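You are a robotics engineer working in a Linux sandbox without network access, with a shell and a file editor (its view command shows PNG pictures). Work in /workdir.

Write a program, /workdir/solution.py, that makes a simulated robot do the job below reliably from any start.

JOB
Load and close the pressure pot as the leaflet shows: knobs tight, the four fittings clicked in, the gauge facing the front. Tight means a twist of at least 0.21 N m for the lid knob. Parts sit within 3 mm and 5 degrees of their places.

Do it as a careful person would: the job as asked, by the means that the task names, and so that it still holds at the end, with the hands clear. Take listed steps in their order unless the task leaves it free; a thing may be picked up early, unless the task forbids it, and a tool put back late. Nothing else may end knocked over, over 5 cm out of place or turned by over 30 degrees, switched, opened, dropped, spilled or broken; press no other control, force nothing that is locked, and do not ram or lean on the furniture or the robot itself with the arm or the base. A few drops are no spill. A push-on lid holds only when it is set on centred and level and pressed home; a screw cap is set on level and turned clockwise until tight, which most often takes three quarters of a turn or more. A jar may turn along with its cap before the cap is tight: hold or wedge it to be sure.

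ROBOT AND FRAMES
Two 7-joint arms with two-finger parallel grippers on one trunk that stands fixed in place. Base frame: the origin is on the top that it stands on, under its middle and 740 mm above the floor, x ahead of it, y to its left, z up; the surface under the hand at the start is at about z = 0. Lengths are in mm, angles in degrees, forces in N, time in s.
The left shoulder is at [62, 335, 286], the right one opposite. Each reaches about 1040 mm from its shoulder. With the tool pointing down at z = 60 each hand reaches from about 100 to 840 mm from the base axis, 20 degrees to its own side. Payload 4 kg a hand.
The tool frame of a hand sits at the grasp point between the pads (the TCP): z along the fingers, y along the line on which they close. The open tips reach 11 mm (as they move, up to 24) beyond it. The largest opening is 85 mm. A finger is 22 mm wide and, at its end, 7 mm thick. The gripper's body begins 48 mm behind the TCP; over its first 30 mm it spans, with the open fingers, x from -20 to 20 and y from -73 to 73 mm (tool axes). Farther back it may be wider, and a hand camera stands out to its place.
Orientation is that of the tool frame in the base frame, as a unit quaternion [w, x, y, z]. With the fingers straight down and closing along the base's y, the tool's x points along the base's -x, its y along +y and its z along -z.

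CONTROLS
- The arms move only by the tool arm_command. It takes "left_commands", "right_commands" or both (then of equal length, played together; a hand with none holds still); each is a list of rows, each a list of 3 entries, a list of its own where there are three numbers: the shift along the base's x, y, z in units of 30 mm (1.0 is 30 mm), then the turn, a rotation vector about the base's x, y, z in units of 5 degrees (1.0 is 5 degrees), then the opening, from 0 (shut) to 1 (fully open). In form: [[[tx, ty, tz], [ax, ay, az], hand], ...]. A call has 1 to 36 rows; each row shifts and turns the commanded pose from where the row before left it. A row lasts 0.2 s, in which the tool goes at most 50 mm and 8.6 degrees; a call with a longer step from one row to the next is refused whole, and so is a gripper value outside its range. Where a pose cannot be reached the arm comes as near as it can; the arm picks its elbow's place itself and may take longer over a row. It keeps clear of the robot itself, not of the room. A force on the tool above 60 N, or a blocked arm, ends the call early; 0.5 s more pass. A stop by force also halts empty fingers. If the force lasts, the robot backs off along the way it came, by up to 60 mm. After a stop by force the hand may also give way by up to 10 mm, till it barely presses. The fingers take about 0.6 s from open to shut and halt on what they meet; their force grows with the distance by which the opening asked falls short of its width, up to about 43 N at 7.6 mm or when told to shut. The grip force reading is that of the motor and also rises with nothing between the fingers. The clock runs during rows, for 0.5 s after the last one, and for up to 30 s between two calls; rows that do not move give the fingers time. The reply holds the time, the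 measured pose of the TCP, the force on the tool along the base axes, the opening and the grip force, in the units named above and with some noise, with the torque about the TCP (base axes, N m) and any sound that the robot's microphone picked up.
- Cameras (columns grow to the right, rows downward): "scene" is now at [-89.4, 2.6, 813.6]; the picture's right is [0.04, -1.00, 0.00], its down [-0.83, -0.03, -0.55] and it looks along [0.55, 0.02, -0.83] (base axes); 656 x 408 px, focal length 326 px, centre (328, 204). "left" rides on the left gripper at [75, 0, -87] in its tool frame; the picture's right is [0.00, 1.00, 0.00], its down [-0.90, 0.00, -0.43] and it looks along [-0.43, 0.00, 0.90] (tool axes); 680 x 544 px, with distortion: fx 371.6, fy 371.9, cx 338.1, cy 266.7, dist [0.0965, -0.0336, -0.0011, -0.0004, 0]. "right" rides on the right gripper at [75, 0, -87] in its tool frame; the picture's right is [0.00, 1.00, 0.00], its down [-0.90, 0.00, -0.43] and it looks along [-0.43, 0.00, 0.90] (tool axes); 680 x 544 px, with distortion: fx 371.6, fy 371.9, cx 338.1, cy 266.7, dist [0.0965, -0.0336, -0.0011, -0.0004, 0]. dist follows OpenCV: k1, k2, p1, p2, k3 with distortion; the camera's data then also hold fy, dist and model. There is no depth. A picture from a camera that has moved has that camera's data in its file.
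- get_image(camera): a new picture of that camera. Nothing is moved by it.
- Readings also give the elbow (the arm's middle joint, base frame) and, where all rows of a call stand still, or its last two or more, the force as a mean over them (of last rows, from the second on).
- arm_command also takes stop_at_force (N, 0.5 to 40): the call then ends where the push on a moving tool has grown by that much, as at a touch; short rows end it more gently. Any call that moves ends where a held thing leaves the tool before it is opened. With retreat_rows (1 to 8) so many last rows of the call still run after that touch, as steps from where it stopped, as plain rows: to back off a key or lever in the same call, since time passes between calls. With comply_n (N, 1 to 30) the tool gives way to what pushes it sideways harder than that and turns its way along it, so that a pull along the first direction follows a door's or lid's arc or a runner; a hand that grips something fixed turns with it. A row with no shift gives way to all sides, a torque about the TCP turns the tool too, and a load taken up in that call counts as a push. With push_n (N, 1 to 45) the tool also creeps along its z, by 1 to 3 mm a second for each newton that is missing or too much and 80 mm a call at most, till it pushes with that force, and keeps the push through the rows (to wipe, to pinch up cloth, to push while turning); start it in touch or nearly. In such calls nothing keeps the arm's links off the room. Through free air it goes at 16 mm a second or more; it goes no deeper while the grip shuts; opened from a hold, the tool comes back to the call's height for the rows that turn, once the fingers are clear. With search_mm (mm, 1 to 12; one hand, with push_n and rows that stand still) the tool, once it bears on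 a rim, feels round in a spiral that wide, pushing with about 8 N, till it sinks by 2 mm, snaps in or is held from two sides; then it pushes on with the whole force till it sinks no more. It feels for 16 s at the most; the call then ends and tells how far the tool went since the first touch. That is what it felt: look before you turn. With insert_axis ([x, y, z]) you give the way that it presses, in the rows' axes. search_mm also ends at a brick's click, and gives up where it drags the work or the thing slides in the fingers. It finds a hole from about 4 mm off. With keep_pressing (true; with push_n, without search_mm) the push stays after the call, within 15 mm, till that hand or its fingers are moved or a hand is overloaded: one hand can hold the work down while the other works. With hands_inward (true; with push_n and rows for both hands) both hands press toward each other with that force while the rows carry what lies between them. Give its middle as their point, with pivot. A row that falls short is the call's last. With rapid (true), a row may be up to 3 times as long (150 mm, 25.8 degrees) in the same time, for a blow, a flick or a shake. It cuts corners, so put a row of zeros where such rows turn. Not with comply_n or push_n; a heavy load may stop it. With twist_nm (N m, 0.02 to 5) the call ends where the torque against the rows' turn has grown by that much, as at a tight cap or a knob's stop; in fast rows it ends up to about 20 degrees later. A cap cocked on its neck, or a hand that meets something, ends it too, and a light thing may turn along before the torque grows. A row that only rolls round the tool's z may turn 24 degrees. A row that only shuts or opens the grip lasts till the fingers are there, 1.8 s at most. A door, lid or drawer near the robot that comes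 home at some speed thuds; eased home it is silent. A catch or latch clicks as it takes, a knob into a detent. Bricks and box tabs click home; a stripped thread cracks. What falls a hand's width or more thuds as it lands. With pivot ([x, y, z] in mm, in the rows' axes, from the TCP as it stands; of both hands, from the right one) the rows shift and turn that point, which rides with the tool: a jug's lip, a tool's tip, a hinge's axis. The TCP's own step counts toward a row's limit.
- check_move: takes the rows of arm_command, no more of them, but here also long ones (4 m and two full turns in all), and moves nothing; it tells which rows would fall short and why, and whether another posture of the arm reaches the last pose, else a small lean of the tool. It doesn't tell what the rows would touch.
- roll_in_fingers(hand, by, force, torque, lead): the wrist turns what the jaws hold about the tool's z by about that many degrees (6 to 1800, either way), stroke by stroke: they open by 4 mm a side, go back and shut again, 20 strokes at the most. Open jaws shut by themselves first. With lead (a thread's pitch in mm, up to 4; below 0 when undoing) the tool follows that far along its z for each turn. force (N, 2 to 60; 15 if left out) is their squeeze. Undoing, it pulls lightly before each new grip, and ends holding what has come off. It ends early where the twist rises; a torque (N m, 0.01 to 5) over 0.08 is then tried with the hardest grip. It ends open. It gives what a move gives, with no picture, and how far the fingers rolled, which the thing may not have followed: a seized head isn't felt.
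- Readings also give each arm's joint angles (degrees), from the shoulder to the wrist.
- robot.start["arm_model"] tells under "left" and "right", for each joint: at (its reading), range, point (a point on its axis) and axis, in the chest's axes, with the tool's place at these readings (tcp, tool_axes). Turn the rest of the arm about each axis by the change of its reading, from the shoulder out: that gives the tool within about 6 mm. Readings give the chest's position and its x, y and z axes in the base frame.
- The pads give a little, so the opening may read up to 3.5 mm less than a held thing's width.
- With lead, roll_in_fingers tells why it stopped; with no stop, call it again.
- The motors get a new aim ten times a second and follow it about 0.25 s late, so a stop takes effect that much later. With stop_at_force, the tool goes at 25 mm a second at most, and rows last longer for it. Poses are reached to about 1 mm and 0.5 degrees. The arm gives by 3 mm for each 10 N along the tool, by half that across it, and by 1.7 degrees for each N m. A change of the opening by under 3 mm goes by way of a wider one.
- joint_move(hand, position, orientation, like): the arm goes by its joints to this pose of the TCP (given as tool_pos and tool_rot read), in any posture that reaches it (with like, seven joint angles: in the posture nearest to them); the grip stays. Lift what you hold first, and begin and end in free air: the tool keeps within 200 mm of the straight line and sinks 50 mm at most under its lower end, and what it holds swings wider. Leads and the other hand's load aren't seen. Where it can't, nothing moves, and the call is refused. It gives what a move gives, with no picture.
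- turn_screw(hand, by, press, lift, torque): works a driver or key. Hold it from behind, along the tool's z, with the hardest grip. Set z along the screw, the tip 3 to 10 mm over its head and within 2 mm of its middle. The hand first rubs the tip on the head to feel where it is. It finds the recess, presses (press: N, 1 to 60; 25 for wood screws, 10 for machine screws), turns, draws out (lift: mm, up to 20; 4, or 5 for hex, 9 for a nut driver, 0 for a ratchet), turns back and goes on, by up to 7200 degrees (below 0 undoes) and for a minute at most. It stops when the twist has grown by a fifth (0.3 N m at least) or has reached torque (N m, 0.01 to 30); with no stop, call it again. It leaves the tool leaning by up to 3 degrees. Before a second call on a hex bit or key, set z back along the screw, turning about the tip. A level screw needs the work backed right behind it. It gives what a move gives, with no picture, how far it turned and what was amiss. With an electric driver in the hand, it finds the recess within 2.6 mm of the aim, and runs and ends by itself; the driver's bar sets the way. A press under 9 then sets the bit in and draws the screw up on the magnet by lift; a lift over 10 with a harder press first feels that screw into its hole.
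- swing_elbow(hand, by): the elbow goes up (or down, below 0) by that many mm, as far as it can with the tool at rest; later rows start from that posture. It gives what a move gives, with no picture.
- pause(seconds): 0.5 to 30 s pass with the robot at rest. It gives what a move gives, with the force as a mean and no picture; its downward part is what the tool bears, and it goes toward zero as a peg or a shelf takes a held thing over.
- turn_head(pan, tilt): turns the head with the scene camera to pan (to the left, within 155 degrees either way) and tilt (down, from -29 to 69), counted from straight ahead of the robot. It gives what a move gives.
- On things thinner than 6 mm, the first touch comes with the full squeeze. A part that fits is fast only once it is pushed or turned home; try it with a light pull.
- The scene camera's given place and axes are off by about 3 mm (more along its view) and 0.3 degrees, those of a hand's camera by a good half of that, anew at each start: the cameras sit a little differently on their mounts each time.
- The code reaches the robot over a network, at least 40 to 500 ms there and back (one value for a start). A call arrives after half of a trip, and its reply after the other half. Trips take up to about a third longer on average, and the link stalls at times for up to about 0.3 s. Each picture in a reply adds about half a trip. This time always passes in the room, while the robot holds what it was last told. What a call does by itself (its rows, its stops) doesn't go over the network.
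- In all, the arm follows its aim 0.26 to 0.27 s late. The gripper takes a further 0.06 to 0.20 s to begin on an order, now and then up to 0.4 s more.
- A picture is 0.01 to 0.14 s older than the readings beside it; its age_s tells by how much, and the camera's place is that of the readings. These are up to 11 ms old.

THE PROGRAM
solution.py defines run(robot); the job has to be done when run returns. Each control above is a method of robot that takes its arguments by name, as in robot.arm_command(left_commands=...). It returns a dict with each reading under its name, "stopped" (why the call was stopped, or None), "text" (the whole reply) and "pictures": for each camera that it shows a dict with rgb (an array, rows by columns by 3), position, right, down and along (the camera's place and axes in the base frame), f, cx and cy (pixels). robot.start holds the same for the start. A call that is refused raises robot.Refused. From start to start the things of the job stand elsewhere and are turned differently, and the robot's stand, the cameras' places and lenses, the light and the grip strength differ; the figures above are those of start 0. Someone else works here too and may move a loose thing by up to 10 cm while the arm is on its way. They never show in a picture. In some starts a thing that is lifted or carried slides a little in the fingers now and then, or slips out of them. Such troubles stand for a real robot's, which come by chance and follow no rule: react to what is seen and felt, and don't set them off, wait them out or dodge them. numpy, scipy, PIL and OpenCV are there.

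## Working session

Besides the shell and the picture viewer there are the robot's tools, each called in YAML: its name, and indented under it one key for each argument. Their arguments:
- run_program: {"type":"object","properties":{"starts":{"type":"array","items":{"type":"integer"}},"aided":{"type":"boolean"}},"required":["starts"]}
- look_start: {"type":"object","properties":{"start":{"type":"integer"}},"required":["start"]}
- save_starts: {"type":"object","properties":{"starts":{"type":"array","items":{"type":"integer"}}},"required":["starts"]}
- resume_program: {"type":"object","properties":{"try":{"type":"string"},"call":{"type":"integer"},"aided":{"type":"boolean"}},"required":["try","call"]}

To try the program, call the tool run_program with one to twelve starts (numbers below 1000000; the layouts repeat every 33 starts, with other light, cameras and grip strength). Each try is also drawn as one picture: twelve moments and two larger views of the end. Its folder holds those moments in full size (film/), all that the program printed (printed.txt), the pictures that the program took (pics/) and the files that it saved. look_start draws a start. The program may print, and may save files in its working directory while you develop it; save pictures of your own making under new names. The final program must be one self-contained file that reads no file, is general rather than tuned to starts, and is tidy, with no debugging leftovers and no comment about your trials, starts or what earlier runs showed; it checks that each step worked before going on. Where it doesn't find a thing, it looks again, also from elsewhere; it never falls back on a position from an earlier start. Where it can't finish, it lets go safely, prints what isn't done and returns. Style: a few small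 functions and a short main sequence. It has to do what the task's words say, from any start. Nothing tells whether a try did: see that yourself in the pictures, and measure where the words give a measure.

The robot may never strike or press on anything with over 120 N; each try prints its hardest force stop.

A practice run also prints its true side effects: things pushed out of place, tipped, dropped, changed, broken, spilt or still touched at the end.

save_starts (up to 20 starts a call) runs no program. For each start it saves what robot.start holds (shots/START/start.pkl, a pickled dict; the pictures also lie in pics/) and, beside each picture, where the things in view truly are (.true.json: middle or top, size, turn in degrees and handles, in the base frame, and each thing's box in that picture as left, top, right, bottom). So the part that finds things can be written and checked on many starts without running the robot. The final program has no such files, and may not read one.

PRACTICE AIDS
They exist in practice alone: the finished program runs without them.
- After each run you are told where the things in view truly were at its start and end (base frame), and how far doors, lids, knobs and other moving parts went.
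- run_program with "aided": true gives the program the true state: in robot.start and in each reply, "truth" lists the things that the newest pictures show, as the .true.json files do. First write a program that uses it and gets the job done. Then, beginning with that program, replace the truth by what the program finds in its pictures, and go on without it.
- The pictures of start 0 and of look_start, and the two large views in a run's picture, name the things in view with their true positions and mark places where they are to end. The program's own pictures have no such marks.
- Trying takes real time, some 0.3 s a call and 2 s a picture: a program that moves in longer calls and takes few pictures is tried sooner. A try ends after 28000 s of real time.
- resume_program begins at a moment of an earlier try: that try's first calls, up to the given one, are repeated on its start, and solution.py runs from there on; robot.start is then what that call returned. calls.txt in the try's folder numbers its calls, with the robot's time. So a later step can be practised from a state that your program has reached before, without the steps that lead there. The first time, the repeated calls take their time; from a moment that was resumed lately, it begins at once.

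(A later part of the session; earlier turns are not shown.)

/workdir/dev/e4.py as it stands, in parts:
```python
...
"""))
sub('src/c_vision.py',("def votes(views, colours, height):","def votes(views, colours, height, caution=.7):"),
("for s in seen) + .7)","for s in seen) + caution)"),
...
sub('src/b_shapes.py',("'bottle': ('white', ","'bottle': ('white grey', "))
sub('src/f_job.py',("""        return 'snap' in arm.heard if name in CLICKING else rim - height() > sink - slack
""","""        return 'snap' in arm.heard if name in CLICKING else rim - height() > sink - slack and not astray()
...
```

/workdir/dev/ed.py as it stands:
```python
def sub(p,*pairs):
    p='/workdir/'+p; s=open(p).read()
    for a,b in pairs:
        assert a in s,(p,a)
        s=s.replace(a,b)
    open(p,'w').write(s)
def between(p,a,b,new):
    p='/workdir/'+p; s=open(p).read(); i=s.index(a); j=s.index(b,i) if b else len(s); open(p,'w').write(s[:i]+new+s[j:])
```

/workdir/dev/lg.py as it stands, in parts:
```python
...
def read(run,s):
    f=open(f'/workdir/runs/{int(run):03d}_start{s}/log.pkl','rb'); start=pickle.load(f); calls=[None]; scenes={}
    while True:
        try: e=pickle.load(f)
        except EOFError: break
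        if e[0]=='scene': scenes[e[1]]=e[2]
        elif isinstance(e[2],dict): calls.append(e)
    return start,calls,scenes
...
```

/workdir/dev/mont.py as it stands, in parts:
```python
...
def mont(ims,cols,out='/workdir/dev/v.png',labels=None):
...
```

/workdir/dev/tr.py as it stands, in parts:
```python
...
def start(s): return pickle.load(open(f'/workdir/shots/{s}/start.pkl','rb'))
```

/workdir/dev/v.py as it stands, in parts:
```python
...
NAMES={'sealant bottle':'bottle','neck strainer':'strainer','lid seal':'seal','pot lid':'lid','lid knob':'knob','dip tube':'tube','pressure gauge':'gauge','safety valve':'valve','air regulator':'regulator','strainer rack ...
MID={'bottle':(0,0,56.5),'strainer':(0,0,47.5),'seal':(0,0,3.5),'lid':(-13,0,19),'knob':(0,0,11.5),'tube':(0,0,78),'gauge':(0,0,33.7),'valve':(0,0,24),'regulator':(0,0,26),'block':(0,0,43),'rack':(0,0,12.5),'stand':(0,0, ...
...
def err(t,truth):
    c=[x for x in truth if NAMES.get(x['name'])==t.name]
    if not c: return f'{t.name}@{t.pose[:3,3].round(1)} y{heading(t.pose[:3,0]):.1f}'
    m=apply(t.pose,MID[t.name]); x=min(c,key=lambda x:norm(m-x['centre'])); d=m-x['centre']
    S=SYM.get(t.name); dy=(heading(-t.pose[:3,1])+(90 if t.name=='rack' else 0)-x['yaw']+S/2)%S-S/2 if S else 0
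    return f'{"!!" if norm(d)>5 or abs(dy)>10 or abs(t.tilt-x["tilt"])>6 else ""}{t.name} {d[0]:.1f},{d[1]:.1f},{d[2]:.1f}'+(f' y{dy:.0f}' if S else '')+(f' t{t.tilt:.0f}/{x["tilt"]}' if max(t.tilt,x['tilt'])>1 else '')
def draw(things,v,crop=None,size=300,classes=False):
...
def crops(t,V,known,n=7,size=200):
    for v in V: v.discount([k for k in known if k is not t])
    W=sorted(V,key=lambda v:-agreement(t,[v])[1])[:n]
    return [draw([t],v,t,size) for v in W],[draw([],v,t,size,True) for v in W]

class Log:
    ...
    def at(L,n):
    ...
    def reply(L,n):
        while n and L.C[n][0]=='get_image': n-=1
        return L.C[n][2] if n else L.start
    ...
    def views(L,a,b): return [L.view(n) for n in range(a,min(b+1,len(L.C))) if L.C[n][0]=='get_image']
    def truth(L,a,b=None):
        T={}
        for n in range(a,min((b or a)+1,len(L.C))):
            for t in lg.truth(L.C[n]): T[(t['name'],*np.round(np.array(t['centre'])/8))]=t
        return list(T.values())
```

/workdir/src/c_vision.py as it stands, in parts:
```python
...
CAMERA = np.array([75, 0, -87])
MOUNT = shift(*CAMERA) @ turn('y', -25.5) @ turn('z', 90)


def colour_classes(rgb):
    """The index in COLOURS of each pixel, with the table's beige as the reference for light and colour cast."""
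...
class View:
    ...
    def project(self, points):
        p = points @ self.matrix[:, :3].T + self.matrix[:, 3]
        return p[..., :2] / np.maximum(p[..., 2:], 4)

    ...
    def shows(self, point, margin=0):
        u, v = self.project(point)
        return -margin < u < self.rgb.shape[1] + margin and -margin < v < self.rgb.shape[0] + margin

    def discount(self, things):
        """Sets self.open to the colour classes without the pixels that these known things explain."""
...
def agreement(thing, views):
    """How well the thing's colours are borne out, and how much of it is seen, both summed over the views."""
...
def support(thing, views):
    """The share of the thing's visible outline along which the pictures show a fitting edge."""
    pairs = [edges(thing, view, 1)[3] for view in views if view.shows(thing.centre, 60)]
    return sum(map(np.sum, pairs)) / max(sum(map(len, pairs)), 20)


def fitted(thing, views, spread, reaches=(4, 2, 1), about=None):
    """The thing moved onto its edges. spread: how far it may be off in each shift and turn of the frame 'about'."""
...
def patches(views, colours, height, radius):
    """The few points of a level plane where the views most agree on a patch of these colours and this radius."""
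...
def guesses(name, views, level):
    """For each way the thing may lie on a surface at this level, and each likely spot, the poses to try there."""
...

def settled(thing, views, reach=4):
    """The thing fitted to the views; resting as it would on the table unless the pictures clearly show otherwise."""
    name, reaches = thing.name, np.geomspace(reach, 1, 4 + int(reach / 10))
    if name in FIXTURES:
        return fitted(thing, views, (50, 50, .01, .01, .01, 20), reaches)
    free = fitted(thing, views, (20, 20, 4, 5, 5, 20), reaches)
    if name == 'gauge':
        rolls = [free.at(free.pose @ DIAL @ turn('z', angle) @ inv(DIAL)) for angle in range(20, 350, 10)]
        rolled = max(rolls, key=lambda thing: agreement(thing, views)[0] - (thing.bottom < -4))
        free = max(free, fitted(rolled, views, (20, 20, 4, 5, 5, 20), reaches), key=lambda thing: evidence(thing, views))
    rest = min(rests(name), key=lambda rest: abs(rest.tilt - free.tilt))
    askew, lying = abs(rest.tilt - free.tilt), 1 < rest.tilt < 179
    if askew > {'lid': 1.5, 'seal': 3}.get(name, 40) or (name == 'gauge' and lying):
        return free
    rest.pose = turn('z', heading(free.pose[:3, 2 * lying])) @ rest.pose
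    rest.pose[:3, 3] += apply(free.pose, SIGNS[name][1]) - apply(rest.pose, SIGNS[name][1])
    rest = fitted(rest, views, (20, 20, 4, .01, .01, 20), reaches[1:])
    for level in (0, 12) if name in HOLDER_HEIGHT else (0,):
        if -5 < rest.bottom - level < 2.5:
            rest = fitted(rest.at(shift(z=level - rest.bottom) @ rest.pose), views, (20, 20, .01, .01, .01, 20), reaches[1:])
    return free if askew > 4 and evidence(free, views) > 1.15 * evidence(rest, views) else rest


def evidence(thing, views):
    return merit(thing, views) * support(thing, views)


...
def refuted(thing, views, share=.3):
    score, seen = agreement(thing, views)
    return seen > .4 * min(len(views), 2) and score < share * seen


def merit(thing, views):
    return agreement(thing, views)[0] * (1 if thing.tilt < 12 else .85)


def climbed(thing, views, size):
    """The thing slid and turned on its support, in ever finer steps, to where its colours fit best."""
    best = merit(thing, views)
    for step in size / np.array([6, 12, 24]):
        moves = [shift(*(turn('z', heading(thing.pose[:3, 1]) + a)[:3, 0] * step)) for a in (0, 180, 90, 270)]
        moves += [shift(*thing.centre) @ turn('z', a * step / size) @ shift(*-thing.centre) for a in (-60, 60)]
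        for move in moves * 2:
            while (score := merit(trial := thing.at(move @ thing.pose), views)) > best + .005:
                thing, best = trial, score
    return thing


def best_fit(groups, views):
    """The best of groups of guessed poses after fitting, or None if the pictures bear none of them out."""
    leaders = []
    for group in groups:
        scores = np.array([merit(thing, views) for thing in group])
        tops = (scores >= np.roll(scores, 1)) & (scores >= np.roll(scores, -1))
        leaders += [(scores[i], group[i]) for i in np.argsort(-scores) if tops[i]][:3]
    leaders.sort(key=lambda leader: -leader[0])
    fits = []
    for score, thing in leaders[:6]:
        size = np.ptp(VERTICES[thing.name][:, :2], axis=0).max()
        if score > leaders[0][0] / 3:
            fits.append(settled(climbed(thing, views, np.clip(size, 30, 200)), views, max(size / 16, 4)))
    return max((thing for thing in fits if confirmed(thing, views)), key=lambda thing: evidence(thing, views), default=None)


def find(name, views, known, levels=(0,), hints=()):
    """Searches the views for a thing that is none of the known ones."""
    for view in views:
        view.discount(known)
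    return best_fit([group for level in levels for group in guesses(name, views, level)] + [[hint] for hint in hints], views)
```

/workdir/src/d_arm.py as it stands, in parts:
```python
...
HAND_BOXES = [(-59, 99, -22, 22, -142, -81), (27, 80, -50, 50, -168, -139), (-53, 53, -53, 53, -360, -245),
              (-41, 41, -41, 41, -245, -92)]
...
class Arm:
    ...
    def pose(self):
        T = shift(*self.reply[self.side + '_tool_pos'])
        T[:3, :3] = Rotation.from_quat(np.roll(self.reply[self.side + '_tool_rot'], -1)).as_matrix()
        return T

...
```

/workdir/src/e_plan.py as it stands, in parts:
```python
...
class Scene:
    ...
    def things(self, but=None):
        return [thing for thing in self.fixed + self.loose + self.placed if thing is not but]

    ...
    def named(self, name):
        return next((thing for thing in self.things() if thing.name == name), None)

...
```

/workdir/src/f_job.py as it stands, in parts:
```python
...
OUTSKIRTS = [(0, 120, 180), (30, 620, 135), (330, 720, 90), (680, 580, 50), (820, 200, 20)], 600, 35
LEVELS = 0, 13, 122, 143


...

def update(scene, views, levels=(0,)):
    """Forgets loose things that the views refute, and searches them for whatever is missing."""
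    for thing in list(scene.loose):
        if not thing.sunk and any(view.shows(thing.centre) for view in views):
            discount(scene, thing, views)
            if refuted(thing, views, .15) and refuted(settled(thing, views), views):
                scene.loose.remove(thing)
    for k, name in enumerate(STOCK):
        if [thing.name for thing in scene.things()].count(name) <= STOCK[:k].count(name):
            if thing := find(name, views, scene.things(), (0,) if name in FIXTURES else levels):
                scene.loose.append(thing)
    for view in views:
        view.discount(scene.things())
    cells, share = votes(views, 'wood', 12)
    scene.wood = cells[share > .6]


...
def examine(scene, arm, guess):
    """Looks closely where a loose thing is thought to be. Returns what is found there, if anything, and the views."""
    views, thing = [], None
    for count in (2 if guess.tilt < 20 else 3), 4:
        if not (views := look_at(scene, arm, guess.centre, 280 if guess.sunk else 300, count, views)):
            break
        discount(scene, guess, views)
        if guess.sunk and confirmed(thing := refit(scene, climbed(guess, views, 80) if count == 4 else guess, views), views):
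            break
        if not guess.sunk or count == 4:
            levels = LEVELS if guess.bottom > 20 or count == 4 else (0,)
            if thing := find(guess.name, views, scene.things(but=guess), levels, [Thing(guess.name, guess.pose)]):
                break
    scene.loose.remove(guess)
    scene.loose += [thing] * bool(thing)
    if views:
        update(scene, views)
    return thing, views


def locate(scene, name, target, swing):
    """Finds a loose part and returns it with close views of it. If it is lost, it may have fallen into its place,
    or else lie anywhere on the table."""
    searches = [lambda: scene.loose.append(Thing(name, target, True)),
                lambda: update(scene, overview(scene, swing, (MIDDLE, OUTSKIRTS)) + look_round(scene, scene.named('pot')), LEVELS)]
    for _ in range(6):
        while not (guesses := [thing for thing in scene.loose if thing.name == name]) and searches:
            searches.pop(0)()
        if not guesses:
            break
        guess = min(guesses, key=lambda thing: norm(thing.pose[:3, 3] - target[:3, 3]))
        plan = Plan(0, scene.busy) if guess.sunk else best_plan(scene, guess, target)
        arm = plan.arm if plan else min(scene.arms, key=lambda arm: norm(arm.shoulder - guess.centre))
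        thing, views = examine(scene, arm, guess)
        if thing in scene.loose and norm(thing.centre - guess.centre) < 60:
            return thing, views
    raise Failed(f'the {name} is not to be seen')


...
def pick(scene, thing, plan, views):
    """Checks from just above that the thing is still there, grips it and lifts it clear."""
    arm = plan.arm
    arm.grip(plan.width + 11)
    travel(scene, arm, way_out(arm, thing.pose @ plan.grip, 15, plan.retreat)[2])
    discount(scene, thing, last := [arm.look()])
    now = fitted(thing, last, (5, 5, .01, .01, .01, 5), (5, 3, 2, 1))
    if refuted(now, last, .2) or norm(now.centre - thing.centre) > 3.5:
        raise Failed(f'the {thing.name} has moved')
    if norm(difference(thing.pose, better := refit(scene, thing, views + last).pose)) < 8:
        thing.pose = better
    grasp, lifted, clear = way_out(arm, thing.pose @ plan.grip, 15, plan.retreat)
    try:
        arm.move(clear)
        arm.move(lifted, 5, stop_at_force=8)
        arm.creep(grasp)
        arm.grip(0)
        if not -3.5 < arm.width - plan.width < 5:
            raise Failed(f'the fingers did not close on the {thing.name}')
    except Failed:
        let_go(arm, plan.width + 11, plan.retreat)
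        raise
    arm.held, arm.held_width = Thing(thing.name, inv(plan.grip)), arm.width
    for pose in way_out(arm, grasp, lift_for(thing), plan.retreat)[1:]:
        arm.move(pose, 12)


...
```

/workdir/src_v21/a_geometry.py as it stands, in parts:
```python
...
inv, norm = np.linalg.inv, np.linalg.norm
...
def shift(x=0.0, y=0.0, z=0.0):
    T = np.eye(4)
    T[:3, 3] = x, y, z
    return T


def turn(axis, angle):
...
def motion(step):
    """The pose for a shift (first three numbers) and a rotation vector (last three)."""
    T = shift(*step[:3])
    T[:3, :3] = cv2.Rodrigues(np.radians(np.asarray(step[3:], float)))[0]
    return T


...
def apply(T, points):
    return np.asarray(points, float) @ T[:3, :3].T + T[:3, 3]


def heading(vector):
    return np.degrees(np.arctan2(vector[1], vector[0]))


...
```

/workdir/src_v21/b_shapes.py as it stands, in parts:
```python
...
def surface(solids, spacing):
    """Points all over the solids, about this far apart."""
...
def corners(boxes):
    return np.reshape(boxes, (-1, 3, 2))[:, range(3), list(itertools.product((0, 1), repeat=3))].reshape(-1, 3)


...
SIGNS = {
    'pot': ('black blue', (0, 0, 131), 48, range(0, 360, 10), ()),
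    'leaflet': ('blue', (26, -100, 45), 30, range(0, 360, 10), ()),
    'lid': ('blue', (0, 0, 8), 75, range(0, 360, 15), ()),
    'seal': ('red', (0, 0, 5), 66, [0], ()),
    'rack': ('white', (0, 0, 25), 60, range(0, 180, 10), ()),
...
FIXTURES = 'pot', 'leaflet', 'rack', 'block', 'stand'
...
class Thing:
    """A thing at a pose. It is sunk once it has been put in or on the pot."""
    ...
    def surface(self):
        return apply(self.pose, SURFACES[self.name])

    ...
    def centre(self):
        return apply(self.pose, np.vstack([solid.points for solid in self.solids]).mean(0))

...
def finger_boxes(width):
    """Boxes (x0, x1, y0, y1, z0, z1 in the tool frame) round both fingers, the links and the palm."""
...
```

```bash
cd /workdir; for s in 39 43 44; do echo "--- $s"; tac runs/022_start$s/trace.txt | sed '/=====/q' | tac | cut -c1-200 | head -${N:-26}; done
```

```text
--- 39
[853 t2505] ===== gauge
[860 t2520] located gauge@[ 433 -192   20] t79/67 err[ 0.9 -1.1  1.7] y18 [0.60 1.8 0.59]
[860 t2520] plan right c11.4 w66.36986000114051 lean 40/40  [206. 120.  14.]
[871 t2559] FAILED in pick : the fingers did not close on the gauge
[871 t2559] FAILED in transfer : the fingers did not close on the gauge
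[883 t2584] located gauge@[ 426 -194   17] t69/68 err[ 0.2  0.5 -0.4] y2 [0.73 2.7 0.67]
[883 t2584] plan right c11.4 w47.0067896390617 lean 20/20 side [202. 126.   6.]
[896 t2633] INJECT drop gauge [ 440. -188.   46.]
[899 t2639] FAILED in pick : the gauge slipped out of the fingers
[899 t2639] FAILED in transfer : the gauge slipped out of the fingers
[910 t2668] located gauge@[ 429 -205   11] t91/90 err[ 0.8  0.1 -0.3] y-1 [0.70 2.7 0.64]
[910 t2668] plan right c5.7 w67.53593218179311 lean 0/0  [208. 118.  12.]
[922 t2703] SET DOWN
[926 t2716]    {'stop_at_force': 4} [224.9 148.1  21.5] f [0.6 0.3 1. ] ['stopped in row 20 (right hand): touch']
[944 t2762] located gauge@[225 148  10] t90/90 err[ 0.3  0.1 -0.8] y0 [0.75 3.0 0.66]
[944 t2762] plan right c12.3 w43 lean 20/13  [ 256. -280.    8.]
[959 t2803] SET DOWN
[961 t2806]    joint_move [255.5 225.7 265.5] f [0.4 0.3 0.5] ['heard: thud', 'stopped (right hand): the held thing left the tool']
[982 t2858] EXAMINE gauge@[248 213  13] t78/90 err[260.5 143.    1.6] y-37 4 views -> None
[991 t2903] EXAMINE gauge@[459 -31 179] t0/90 err[ 471.3 -100.7  167.7] y-98 4 views -> None
[991 t2903] overview
[1057 t3130] located gauge@[-11  70  11] t90/90 err[ 0.5 -0.1  0.3] y1 [0.59 2.7 0.66]
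[1057 t3130] plan right c10.3 w43.230645437680465 lean 20/20  [ 284. -304.   12.]
[1067 t3170]    {'stop_at_force': 8} [-10.3  85.9  63.6] f [-0.4  0.5 -0.3] ['right hand out of reach, approached as far as the arm can: row 8 (row 8: the arm would meet the']
[1070 t3175] FAILED in pick : the right arm was held up
[1070 t3175] FAILED in transfer : the right arm was held up
--- 43
[291 t734] ===== knob
[298 t750] located knob@[240 -47  12] t0/0 err[ 0.2 -0.2 -0.5] y-0 [0.75 2.0 0.86]
[298 t750] plan right c1.2 w31.5 lean 10/10  [447.  -3. 148.]
[312 t782] INJECT drop knob [352.  -4. 242.]
[313 t784]    arm_command [352.4  -4.5 241.9] f [ 0.1 -0.1  0.2] ['heard: thud']
[315 t787] FAILED in transfer : the knob slipped out of the fingers
[333 t833] EXAMINE knob@[351  -4  12] t5/0 err[   9.3  -74.2 -146.8] y-2 4 views -> None
[342 t870] EXAMINE knob@[447  -3 159] t0/0 err[104.5 -73.3   0.2] y-0 4 views -> None
[342 t870] overview
[410 t1064] located knob@[  69 -272   14] t58/55 err[-0.5 -0.7  0. ] y-29 [0.75 1.5 0.83]
[410 t1064] plan left c17.6 w32.94224423526929 lean 60/60 side [228. -73.   8.]
[421 t1122]    {'stop_at_force': 8} [  78.1 -254.7   41.7] f [-0.4  0.  -0.3] ['left hand out of reach, approached as far as the arm can: row 11 (row 11: the arm would meet th']
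[422 t1123]    {'stop_at_force': 8} [  77.9 -256.    41.1] f [ 0.5 -0.1  0.1] ['left hand out of reach, approached as far as the arm can: row 1 (row 1: the arm would meet the ']
[425 t1127] FAILED in pick : the left arm was held up
[425 t1127] FAILED in transfer : the left arm was held up
[440 t1162] located knob@[  69 -271   14] t58/55 err[-0.6 -0.3  0. ] y-28 [0.74 1.6 0.84]
[440 t1162] plan left c19.5 w32.94226284147371 lean 60/60 side [228. -73.   8.]
[451 t1219]    {'stop_at_force': 8} [  78.2 -255.4   44.5] f [ 0.5 -0.3  0.1] ['left hand out of reach, approached as far as the arm can: row 11 (row 11: the arm would meet th']
[452 t1220]    {'stop_at_force': 8} [  78.3 -255.3   44.3] f [-0.6  0.  -0.2] ['left hand out of reach, approached as far as the arm can: row 1 (row 1: the arm would meet the ']
[455 t1224] FAILED in pick : the left arm was held up
[455 t1224] FAILED in transfer : the left arm was held up
[470 t1258] located knob@[  70 -271   14] t58/55 err[-0.4 -0.3  0. ] y-30 [0.75 1.6 0.86]
[470 t1258] plan left c22.7 w32.942218969794475 lean 40/40 side [230. -83.   8.]
[481 t1320]    {'stop_at_force': 8} [  77.5 -257.5   52.3] f [0.7 0.1 0.3] ['left hand out of reach, approached as far as the arm can: row 10 (row 10: the arm would meet th']
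[484 t1324] FAILED in pick : the left arm was held up
[484 t1324] FAILED in transfer : the left arm was held up
--- 44
[517 t1308] ===== tube
[521 t1323] located tube@[317 155  90] t0/0 err[ 0.4 -0.4  0. ] [0.59 1.9 0.97]
[521 t1323] plan right c0.9 w16 lean 10/10  [530.  20.  45.]
[535 t1357] INJECT drop tube [479.  64. 383.]
[536 t1358]    arm_command [479.3  63.6 383. ] f [0.9 0.  0.2] ['heard: thud']
[538 t1361] FAILED in transfer : the tube slipped out of the fingers
[546 t1390] EXAMINE tube@[530  20 123] t0/97 err[142.3  31.2 106. ] 4 views -> None
[554 t1426] EXAMINE tube@[530  20 123] t0/97 err[142.3  31.2 106. ] 4 views -> None
[554 t1426] overview
[626 t1628] EXAMINE tube@[389 -12   7] t87/97 err[ 0.6 -1.2 -9.9] 4 views -> tube@[388 -11  17] t97/97 err[-0.1 -0.5 -0.2]
[626 t1628] located tube@[388 -11  17] t97/97 err[-0.1 -0.5 -0.2] [0.33 4.0 0.84]
[626 t1628] plan left c16.7 w18.980348737946603 lean 20/20 side [ 393. -277.   26.]
[631 t1647] FAILED in pick : the tube has moved
[631 t1647] FAILED in transfer : the tube has moved
[646 t1682] EXAMINE tube@[388 -11  17] t97/97 err[-0.1 -0.5 -0.2] 4 views -> tube@[388 -12  16] t96/97 err[ 0.  -0.6 -1. ]
[646 t1682] located tube@[388 -12  16] t96/97 err[ 0.  -0.6 -1. ] [0.39 4.0 0.86]
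[646 t1682] plan left c18.4 w18.934181816605427 lean 20/20 side [ 200. -152.   24.]
[651 t1724] FAILED in pick : the tube has moved
[651 t1724] FAILED in transfer : the tube has moved
[666 t1758] EXAMINE tube@[388 -12  16] t96/97 err[ 0.  -0.6 -1. ] 4 views -> tube@[388 -11  17] t97/97 err[ 0.  -0.3 -0. ]
[666 t1758] located tube@[388 -11  17] t97/97 err[ 0.  -0.3 -0. ] [0.35 4.0 0.88]
[666 t1758] plan left c11.4 w18.878243202624294 lean 40/40  [ 396. -216.   27.]
[677 t1798]    arm_command [418.8  15.8  96.1] f [-0.4  0.  -0.1] ['stopped in row 7 (left hand): the held thing left the tool']
[678 t1799] FAILED in pick : the tube slipped out of the fingers
[678 t1799] FAILED in transfer : the tube slipped out of the fingers
[690 t1825] located tube@[436 -10   7] t87/87 err[1.3 0.  0.1] [0.41 2.8 0.83]
```

```bash
cd /workdir/dev; cat > lost.py <<'E'
# lost.py name run:start ... : the pictures that best show a lost part in the last calls
from v import *
ims=[]
for a in sys.argv[1:]:
    name,run,s=a.split(':'); L=Log(run,s); n=len(L.C)-1; sc=L.at(n)
    V=L.views(max(1,n-110),n); T=[t for t in L.truth(max(1,n-110),n) if NAMES.get(t['name'])==name]
    t=min(T,key=lambda t:t['centre'][2]); c=np.array(t['centre']); print(a,t['centre'],t['tilt'],t['yaw'],len(V))
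    W=sorted([v for v in V if v.shows(c,-20) and any(NAMES.get(x['name'])==name and norm(c-x['centre'])<9 for x in lg.truth(L.C[v.n]))],key=lambda v:norm(v.pose[:3,3]-c))[:6]; row=[]
    for v in W:
        u=v.project(c); r=75*372/norm(v.pose[:3,3]-c); z=100/r
        row.append(cv2.warpAffine(v.rgb,np.array([[z,0,-(u[0]-r)*z],[0,z,-(u[1]-r)*z]]),(200,200),flags=cv2.INTER_CUBIC))
    ims+=row+[np.zeros((200,200,3),np.uint8)]*(6-len(row))
mont(ims,6)
E
python lost.py regulator:22:34 regulator:22:42 gauge:22:35 strainer:22:36 bottle:22:41 gauge:22:39 knob:22:43
```

```text
regulator:22:34 [555.0, -126.0, 26.0] 180 95.0 48
regulator:22:42 [556.0, 130.0, 27.0] 150 155.0 48
gauge:22:35 [39.0, -290.0, 11.0] 90 -99.0 48
strainer:22:36 [389.0, -3.0, 143.0] 22 -144.0 49
bottle:22:41 [328.0, 331.0, 38.0] 114 -98.0 49
gauge:22:39 [211.0, 140.0, 11.0] 90 72.0 12
knob:22:43 [70.0, -271.0, 14.0] 55 -152.0 14
```

View /workdir/dev/v.png

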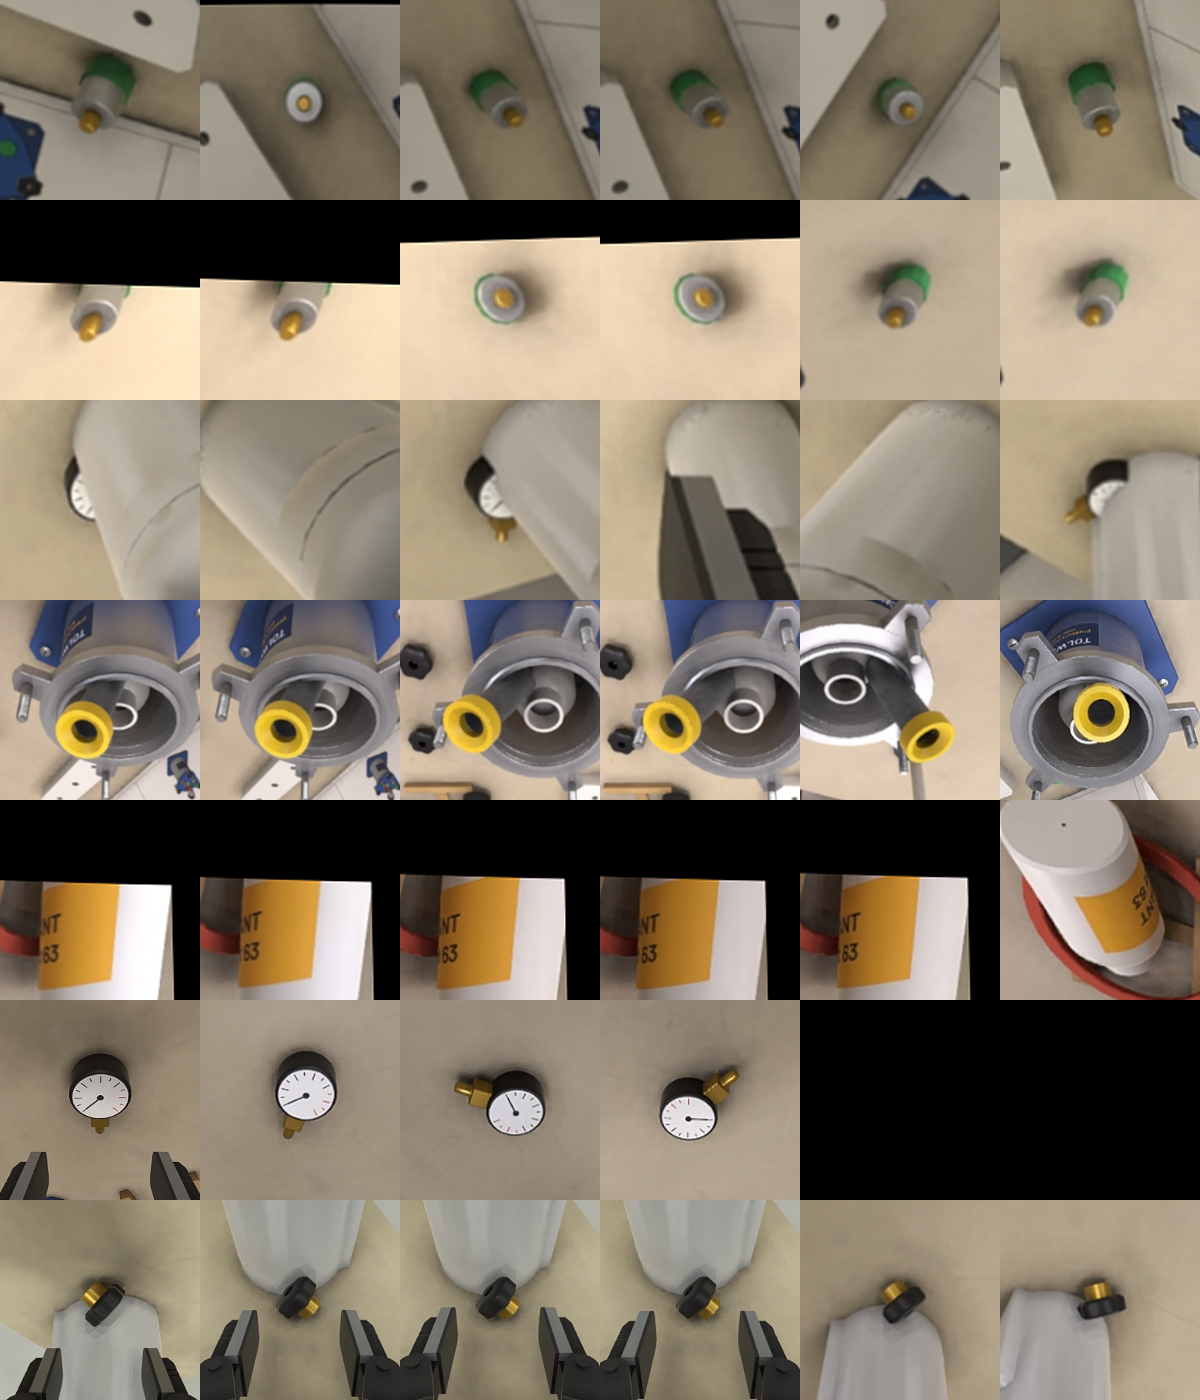

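```bash
cd /workdir; for s in 39 44; do echo "--- $s"; tac runs/022_start$s/trace.txt | sed '/=====/q' | tac | grep -v "in transfer" | tail -n +21 | cut -c1-180 | head -${N:-22}; done; cd dev; python - <<'E'
import lg,re
for s in (39,43,44):
    st,C,_=lg.read(22,s); seen=set()
    for i,c in enumerate(C[1:],1):
        for l in c[2]['text'].split('\n'):
            if 'out of reach' in l:
                k=re.sub(r'\d+','',l)[:170]
                if k not in seen: seen.add(k); print(s,i,l[:400])
E
grep -A14 "INJECT drop strainer" ../runs/022_start34/trace.txt | grep -v "in transfer" | cut -c1-150
```

```text
--- 39
[1057 t3130] plan right c10.3 w43.230645437680465 lean 20/20  [ 284. -304.   12.]
[1067 t3170]    {'stop_at_force': 8} [-10.3  85.9  63.6] f [-0.4  0.5 -0.3] ['right hand out of reach, approached as far as the arm can: row 8 (row 8: the arm would meet the']
[1070 t3175] FAILED in pick : the right arm was held up
[1084 t3219] located gauge@[-12  70  11] t91/90 err[ 0.1 -0.1  0. ] y0 [0.60 2.7 0.67]
[1084 t3219] plan right c12.4 w43.15894448568364 lean 20/20  [ 283. -305.   12.]
[1094 t3259]    {'stop_at_force': 8} [-11.3  87.1  61. ] f [ 0.2 -0.1 -0.3] ['right hand out of reach, approached as far as the arm can: row 8 (row 8: the arm would meet the']
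[1097 t3264] FAILED in pick : the right arm was held up
[1111 t3307] located gauge@[-12  70  11] t91/90 err[ 0.5 -0.1  0.5] y1 [0.61 2.7 0.66]
[1111 t3307] plan right c14.3 w42.91787821421449 lean 20/20  [ 284. -304.   12.]
[1121 t3346]    {'stop_at_force': 8} [-10.2  86.6  62.7] f [-0.2 -1.  -0.1] ['right hand out of reach, approached as far as the arm can: row 9 (row 9: the arm would meet the']
[1124 t3351] FAILED in pick : the right arm was held up
[1138 t3395] located gauge@[-12  70  11] t91/90 err[ 0.2 -0.2 -0.2] y0 [0.62 2.6 0.66]
[1138 t3395] plan right c16.5 w43.0953667200881 lean 20/20  [ 283. -305.   12.]
[1148 t3432]    {'stop_at_force': 8} [-11.5  87.   61.5] f [ 0.4 -0.8  0.1] ['right hand out of reach, approached as far as the arm can: row 7 (row 7: the arm would meet the']
[1151 t3436] FAILED in pick : the right arm was held up
[1165 t3479] located gauge@[-11  70  11] t90/90 err[0.5 0.1 0.3] y1 [0.60 2.7 0.64]
[1165 t3479] plan right c18.4 w43.04164512037518 lean 20/20  [ 284. -304.   12.]
[1182 t3530] SET DOWN
[1187 t3543]    {'stop_at_force': 4} [ 279.  -255.1   66.4] f [ 0.  -0.8 -0.4] ['stopped in row 10 (right hand): touch']
[1205 t3589] located gauge@[ 270 -237   16] t96/98 err[-0.3  0.6  0.9] y0 [0.61 3.0 0.61]
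[1205 t3589] plan right c14.4 w14.019358056306428 lean 20/20  [241. 128.  18.]
[1215 t3637]    {'stop_at_force': 8} [ 299.3 -254.4   31.3] f [0.5 0.6 0.8] ['stopped in row 6 (right hand): touch']
--- 44
[678 t1799] FAILED in pick : the tube slipped out of the fingers
[690 t1825] located tube@[436 -10   7] t87/87 err[1.3 0.  0.1] [0.41 2.8 0.83]
[690 t1825] plan left c14.1 w16 lean 37/50 side [530.  20.  45.]
[698 t1846]    {'stop_at_force': 8} [448.8  72.7  33.4] f [-0.3 -1.   0.9] ['stopped in row 4 (left hand): touch']
[701 t1850] FAILED in pick : the left arm was held up
[713 t1873] located tube@[435 -10   7] t87/87 err[ 0.4 -0.1  0.1] [0.64 2.7 0.80]
[713 t1873] plan left c16.2 w16 lean 37/50 side [530.  20.  45.]
[721 t1898]    {'stop_at_force': 8} [447.2  74.   33.5] f [0.  0.4 0. ] ['stopped in row 4 (left hand): touch']
[724 t1901] FAILED in pick : the left arm was held up
[736 t1925] located tube@[435 -10   7] t87/87 err[-0.2  0.   0.1] [0.64 2.6 0.81]
[736 t1925] plan left c17.9 w16 lean 37/50 side [530.  20.  45.]
[744 t1951]    {'stop_at_force': 8} [447.2  71.8  33.6] f [0.6 0.5 0.8] ['stopped in row 5 (left hand): touch']
[747 t1955] FAILED in pick : the left arm was held up
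[759 t1979] located tube@[435 -10   7] t87/87 err[-0.3  0.1  0.1] [0.62 2.7 0.80]
[759 t1979] plan left c20.4 w16 lean 37/50 side [530.  20.  45.]
[767 t2019]    {'stop_at_force': 8} [448.7  73.7  33.5] f [-0.7 -0.1  1.3] ['stopped in row 5 (left hand): touch']
[770 t2023] FAILED in pick : the left arm was held up
[782 t2046] located tube@[436 -10   7] t87/87 err[0.6 0.1 0.1] [0.62 2.6 0.83]
[782 t2046] plan left c21.7 w16 lean 37/50 side [530.  20.  45.]
[790 t2090]    {'stop_at_force': 8} [446.7  72.2  33.4] f [0.1 0.5 1.8] ['stopped in row 5 (left hand): touch']
[793 t2094] FAILED in pick : the left arm was held up
[805 t2118] located tube@[434 -10   7] t87/87 err[-0.7  0.1  0.1] [0.65 2.6 0.82]
39 1067 right hand out of reach, approached as far as the arm can: row 8 (row 8: the arm would meet the robot's body; short by 4.0 mm and 0.0 degrees)
43 421 left hand out of reach, approached as far as the arm can: row 11 (row 11: the arm would meet the robot's body; short by 4.0 mm and 0.0 degrees)
[97 t292] INJECT drop strainer [457. 141. 318.]
[98 t294]    arm_command [457.4 141.2 318.3] f [ 0.5 -0.1  0.7] ['heard: thud']
[114 t340] located strainer@[511   5  15] t86/87 err[-0.2  0.1  0.8] [0.80 3.0 0.59]
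[114 t340] NO PLAN
[125 t393] located strainer@[511   5  15] t86/87 err[-0.1  0.4  0.8] [0.80 3.0 0.62]
[125 t393] NO PLAN
[137 t451] located strainer@[511   5  15] t86/87 err[0.  0.  0.8] [0.79 2.9 0.61]
[137 t451] NO PLAN
[149 t504] located strainer@[511   5  15] t86/87 err[-0.5 -0.1  0.8] [0.71 3.0 0.59]
[149 t504] NO PLAN
[161 t558] located strainer@[511   5  15] t86/87 err[-0.2  0.3  0.8] [0.79 3.0 0.62]
[161 t558] plan left c19.6 w33 lean 38/50 side [420.  70.  38.]
[178 t615] held w 32.6 strainer@[420  71 219] t0/87 err[-91.   65.8 204.5]
[180 t624]    {'stop_at_force': 5} [424.2  86.1 145.3] f [ 0.2 -0.5  0.4] ['stopped in row 25 (left hand): touch']
```

```bash
cd /workdir/dev; cat why.py; cat > t44.py <<'E'
from v import *
L=Log(22,44); sc=L.at(700); pot=sc.named('pot'); print(pot.pose[:3,3])
for n in (697,698,699): print(n,L.C[n][0],{k:v for k,v in L.C[n][2].items() if k.startswith('left') and 'ang' not in k})
V=L.views(685,700); arm=sc.arms[0]; arm.reply=L.reply(698); T=arm.pose
for t in sc.things():
    P=apply(inv(T),t.surface); B=np.array(finger_boxes(27)+HAND_BOXES)
    d=np.max(np.maximum(B[:,None,::2]-P,P-B[:,None,1::2]),2); k=np.unravel_index(d.argmin(),d.shape)
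    if d.min()<25: print(t.name,d.min().round(1),B[k[0]].round(),P[k[1]].round(),t.surface[k[1]].round())
print('lowest',apply(T,corners(finger_boxes(27)))[:,2].min())
mont([draw(sc.things(),v) for v in V[-2:]],2)
E
python t44.py
```

```text
from p1 import *
def why(sc,thing,ways=None,top=14):
    rows=[]; names=[t.name for t in sc.things(thing)]+['wood','other','table']
    for arm in sc.arms:
        ob=Obstacles(sc,arm,thing)
        for cost,w,grips in ways or HOLDS[thing.name]:
            for gr in grips:
                G=thing.pose@gr
                if G[2,2]>-.4 : continue
                for rn,r in (('up',UP),('side',-G[:3,2])):
                    way=way_out(arm,G,lift_for(thing),r); st=max(arm.strain(p) for p in way)
                    hand=np.float32(finger_boxes(w+11)+HAND_BOXES); worst=(99,'',0)
                    for i,pose in enumerate(ob.path(way)):
                        for frame,boxes in ((pose,hand),(arm.frames(arm.posture(pose))[1],np.float32([(-50,50,-50,50,0,FOREARM)]))):
                            local=(np.float32(inv(frame)[:3])@ob.points)[:,None]; low,high=boxes.T[::2,:,None],boxes.T[1::2,:,None]
                            d=np.maximum(low-local,local-high).max(0); b,k=np.unravel_index(d.argmin(),d.shape)
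                            if d[b,k]<worst[0]: worst=(float(d[b,k]),names[ob.owners[k]],i,b)
                        z=apply(pose,corners(hand))[:,2].min()
                        if z<worst[0]: worst=(z,'table',i,0)
                    rows.append((worst[0],arm.side[0],round(w),round(angle_between(-G[:3,2],UP)),round(heading(-G[:3,2])),rn,worst[1:],round(st,1),arm.posture(way[0]).round().astype(int)))
    rows.sort(key=lambda r:-r[0])
    for r in rows[:top]: print(round(r[0],1),*r[1:])
if __name__=='__main__':
    L=Log('019',7); sc=L.at(720); g=[t for t in sc.loose if t.name=='gauge'][0]; why(sc,g,top=24)
[530.1  20.1   0. ]
697 arm_command {'left_tool_pos': [447.7, 72.9, 37.1], 'left_tool_rot': [0.208, 0.713, 0.625, -0.239], 'left_wrist_force': [0.3, 0.0, 0.2], 'left_mean force': [0.03, -0.02, -0.13], 'left_torque': [0.0, -0.02, 0.0], 'left_grip_width': 27.0, 'left_grip_force': 0.1, 'left_elbow': [367.2, 313.5, 575.4], "left joints allow a turn about the tool's z of": [330.0, -150.0]}
698 arm_command {'left_tool_pos': [448.8, 72.7, 33.4], 'left_tool_rot': [0.212, 0.713, 0.625, -0.237], 'left_wrist_force': [-0.3, -1.0, 0.9], 'left_torque': [0.0, -0.02, 0.02], 'left_grip_width': 27.0, 'left_grip_force': 0.5, 'left_elbow': [369.4, 315.2, 570.1], "left joints allow a turn about the tool's z of": [330.0, -150.0]}
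699 arm_command {'left_tool_pos': [448.6, 72.5, 33.4], 'left_tool_rot': [0.212, 0.713, 0.625, -0.237], 'left_wrist_force': [1.4, -0.3, 1.1], 'left_mean force': [0.21, 0.1, 0.75], 'left_torque': [-0.01, -0.04, 0.03], 'left_grip_width': 27.0, 'left_grip_force': 0.3, 'left_elbow': [368.2, 314.2, 571.7], "left joints allow a turn about the tool's z of": [330.0, -150.0]}
pot 0.5 [-11.  11.  14.  20. -14.  24.] [12. 18. 23.] [466.  66.   8.]
bottle 16.4 [-19.  19.  14.  58. -48. -30.] [-34.  73. -14.] [519.  45.  65.]
seal 10.5 [ -41.   41.  -41.   41. -245.  -92.] [-51.  51. -82.] [500.  75. 129.]
lid 4.8 [ -59.   99.  -22.   22. -142.  -81.] [-64.  26. -82.] [474.  68. 138.]
knob 22.9 [ -59.   99.  -22.   22. -142.  -81.] [-82.  11. -96.] [458.  64. 160.]
lowest 7.77142641062175
```

View /workdir/dev/v.png

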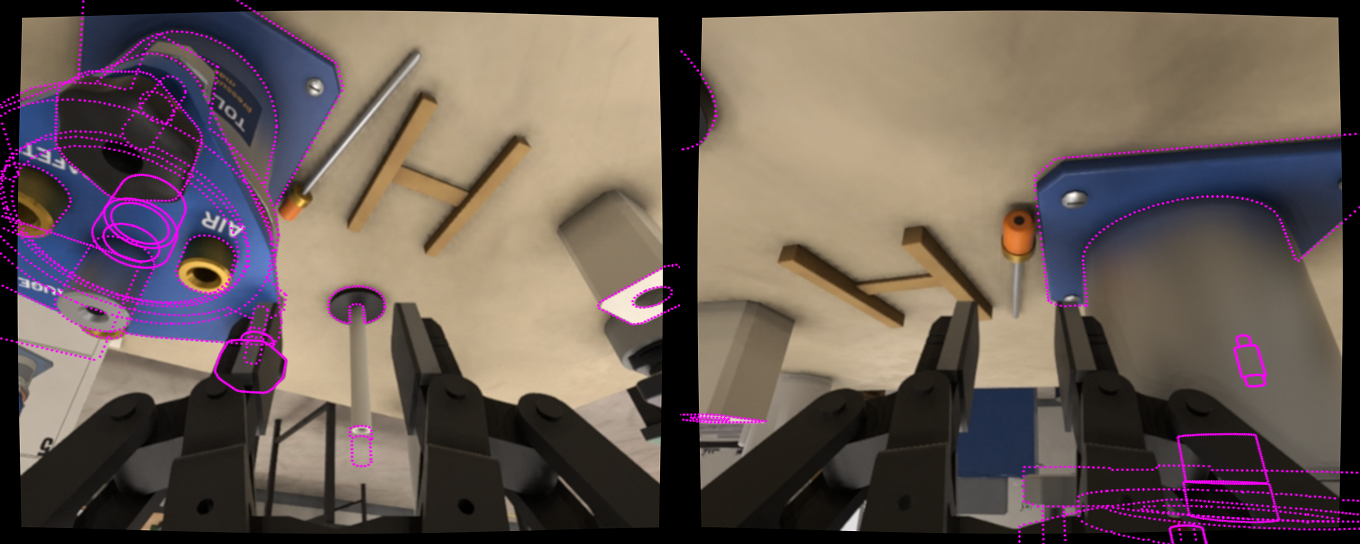

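```bash
cd /workdir/dev; cat > mv.py <<'E'
from v import *
import re,glob
ims=[]
for d in sorted(glob.glob('/workdir/runs/02[012]_start*')):
    run,s=re.findall(r'(\d+)_start(\d+)',d)[0]; tr=open(d+'/trace.txt').read()
    hits=re.findall(r'\[(\d+) t\d+\] located (\w+)@.*\n.*plan.*\n(?:.*\n)??\[(\d+) t\d+\] FAILED in pick : the \w+ has moved',tr)
    if hits: L=Log(run,s)
    for a,name,n in hits:
        a,n=int(a),int(n); sc=L.at(n); V=L.views(a-12,a)[-3:]; last=L.views(n,n)
        T0=[t for t in L.truth(a) if NAMES.get(t['name'])==name]; T1=[t for t in L.truth(n) if NAMES.get(t['name'])==name]
        known=[t for t in sc.things() if t.name!=name]
        th=find(name,V,known,LEVELS[:2])
        if not th: print(run,s,n,name,'not refound'); continue
        for v in last: v.discount(known)
        now=fitted(th,last,(5,5,.01,.01,.01,5),(5,3,2,1)); ag=agreement(now,last)
        m=lambda T:min([norm(apply(th.pose,MID[name])-t['centre']) for t in T],default=-1)
        print(run,s,n,name,'truth off',round(m(T0),1),round(m(T1),1),'ratio',round(ag[0]/max(ag[1],.01),2),'seen',round(ag[1],2),'sup',round(support(now,last),2),'shift',round(norm(now.centre-th.centre),1))
        ims.append(draw([now],last[0],th,200))
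mont(ims,8)
E
python mv.py
```

```text
021 33 845 valve truth off 0.9 0.9 ratio 0.75 seen 1.0 sup 0.85 shift 1.0
022 39 510 knob truth off 0.4 0.4 ratio 0.19 seen 1.0 sup 0.81 shift 1.8
022 39 522 knob truth off 0.9 0.9 ratio 0.15 seen 1.0 sup 0.8 shift 2.3
022 39 638 tube truth off 0.5 0.5 ratio -0.25 seen 0.5 sup 0.84 shift 0.6
022 39 659 tube not refound
022 40 305 knob truth off 1.1 1.1 ratio -0.25 seen 1.0 sup 0.67 shift 1.4
022 44 631 tube not refound
022 44 651 tube not refound
```

View /workdir/dev/v.png

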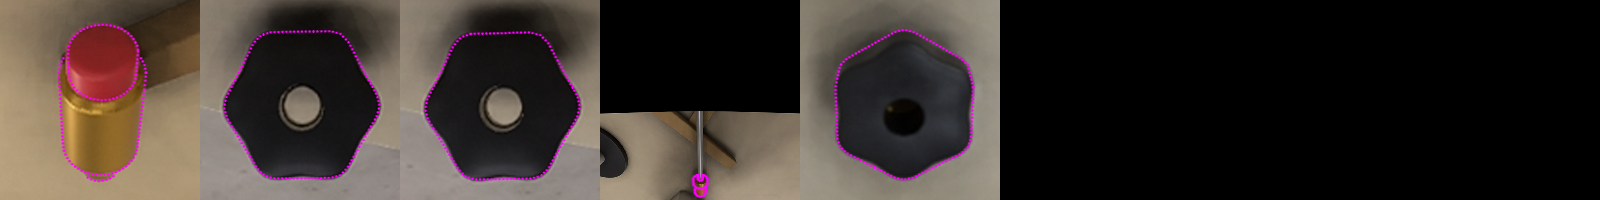

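```bash
cd /workdir/dev; cat > e31.py <<'E'
from ed import *
sub('src/c_vision.py',
("MOUNT = shift(*CAMERA) @ turn('y', -25.5) @ turn('z', 90)\n","""MOUNT = shift(*CAMERA) @ turn('y', -25.5) @ turn('z', 90)
LEVELS = 0, 13, 122, 143
ATTITUDES = [motion(np.r_[0, 0, 0, each]) @ turn('x', 11) @ turn('y', 7) for each in Rotation.create_group('I').as_rotvec(degrees=True)]
"""),
("def settled(thing","""def tumbled(name, views):
    \"\"\"For each likely spot at any height, poses of the thing in all attitudes.\"\"\"
    colours, sign, radius, *_ = SIGNS[name]
    for height in range(10, 220, 15):
        for spot in patches(views, colours, height, radius)[:2]:
            things = [Thing(name, shift(*spot) @ attitude @ shift(*-np.array(sign))) for attitude in ATTITUDES]
            yield [thing for thing in things if thing.bottom > -15]


def settled(thing"""))
between('src/c_vision.py','def climbed(','def best_fit(','''def climbed(thing, views, size, free=False):
    """The thing slid and turned, on its support unless it is free, in ever finer steps to where its colours fit best."""
    best = merit(thing, views)
    for step in size / np.array([6, 12, 24]):
        frame = shift(*thing.centre) @ turn('z', heading(thing.pose[:3, 1]))
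        steps = np.diag([step] * 3 + [(120 if free else 60) * step / size] * 3)[list(range(6)) if free else [0, 1, 5]]
        for move in [frame @ motion(sign * each) @ inv(frame) for each in steps for sign in (1, -1)] * 2:
            while (score := merit(trial := thing.at(move @ thing.pose), views)) > best + .005:
                thing, best = trial, score
    return thing


''')
sub('src/c_vision.py',
("def best_fit(groups, views):","def best_fit(groups, views, free=False):"),
("np.clip(size, 30, 200)), views","np.clip(size, 30, 200), free), views"))
between('src/c_vision.py','def find(',None,'''def find(name, views, known, anywhere=False, hints=()):
    """Searches the views for a thing that is none of the known ones: resting on the table, or anywhere and anyhow."""
    for view in views:
        view.discount(known)
    groups = [group for level in (LEVELS if anywhere else [0]) for group in guesses(name, views, level)]
    found = [best_fit(groups + [[hint] for hint in hints], views), anywhere and best_fit(tumbled(name, views), views, True)]
    return max(filter(None, found), key=lambda thing: evidence(thing, views), default=None)


''')
sub('src/f_job.py',
("LEVELS = 0, 13, 122, 143\n",""),
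("def update(scene, views, levels=(0,)):","def update(scene, views, lost=None):"),
('''and searches them for whatever is missing."""''','''and searches them for whatever is missing, hardest for what is lost."""'''),
("scene.things(), (0,) if name in FIXTURES else levels):","scene.things(), name == lost):"),
("""            levels = LEVELS if guess.bottom > 20 or count == 4 else (0,)
            if thing := find(guess.name, views, scene.things(but=guess), levels, [Thing""","""            if thing := find(guess.name, views, scene.things(but=guess), count == 4, [Thing"""),
("scene.named('pot')), LEVELS)]","scene.named('pot')), name)]"),
("    if refuted(now, last, .2) or norm","    if refuted(now, last, .2) and support(now, last) < .5 or norm"))
E
python e31.py; cat > lf.py <<'E'
# wide search on logged views: lf.py name:run:start[:from:to]
from v import *
ims=[]
for a in sys.argv[1:]:
    name,run,s,*r=a.split(':'); L=Log(run,s); n=int(r[1]) if r else len(L.C)-1; sc=L.at(n)
    V=L.views(int(r[0]),n) if r else L.views(max(1,n-110),n)[-26:]; T=L.truth(V[0].n,n); t0=time.time()
    known=[t for t in sc.things() if not(t in sc.loose and t.name==name)]
    t=find(name,V,known,True)
    print(a,len(V),t and (err(t,T),t.centre.round(),agreement(t,V).round(1),round(support(t,V),2)),f'{time.time()-t0:.0f}s',flush=True)
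    if t: c=crops(t,V,known,5)[0]; ims+=c
if ims: mont(ims,5)
E
export OMP_NUM_THREADS=1 OPENBLAS_NUM_THREADS=1; python lf.py regulator:22:34 regulator:22:42 strainer:22:36 bottle:22:41 gauge:22:35 regulator:22:33
```

```text
regulator:22:34 26 ('regulator -0.1,-0.6,-0.8 t180/180', array([ 555., -127.,   27.]), array([ 6.3, 10.5]), np.float64(0.75)) 34s
regulator:22:42 26 None 39s
strainer:22:36 26 ('strainer -0.6,-0.3,0.4 t21/22', array([381.,   1., 166.]), array([6.1, 7.3]), np.float64(0.75)) 69s
bottle:22:41 26 ('bottle 0.9,1.1,1.2 t112/114', array([308., 328.,  31.]), array([ 6.1, 14.1]), np.float64(0.59)) 68s
gauge:22:35 26 ('!!gauge -122.7,302.0,73.0 y-13 t69/90', array([-76.,  14.,  80.]), array([0.9, 1.9]), np.float64(0.58)) 73s
regulator:22:33 26 None 37s
```

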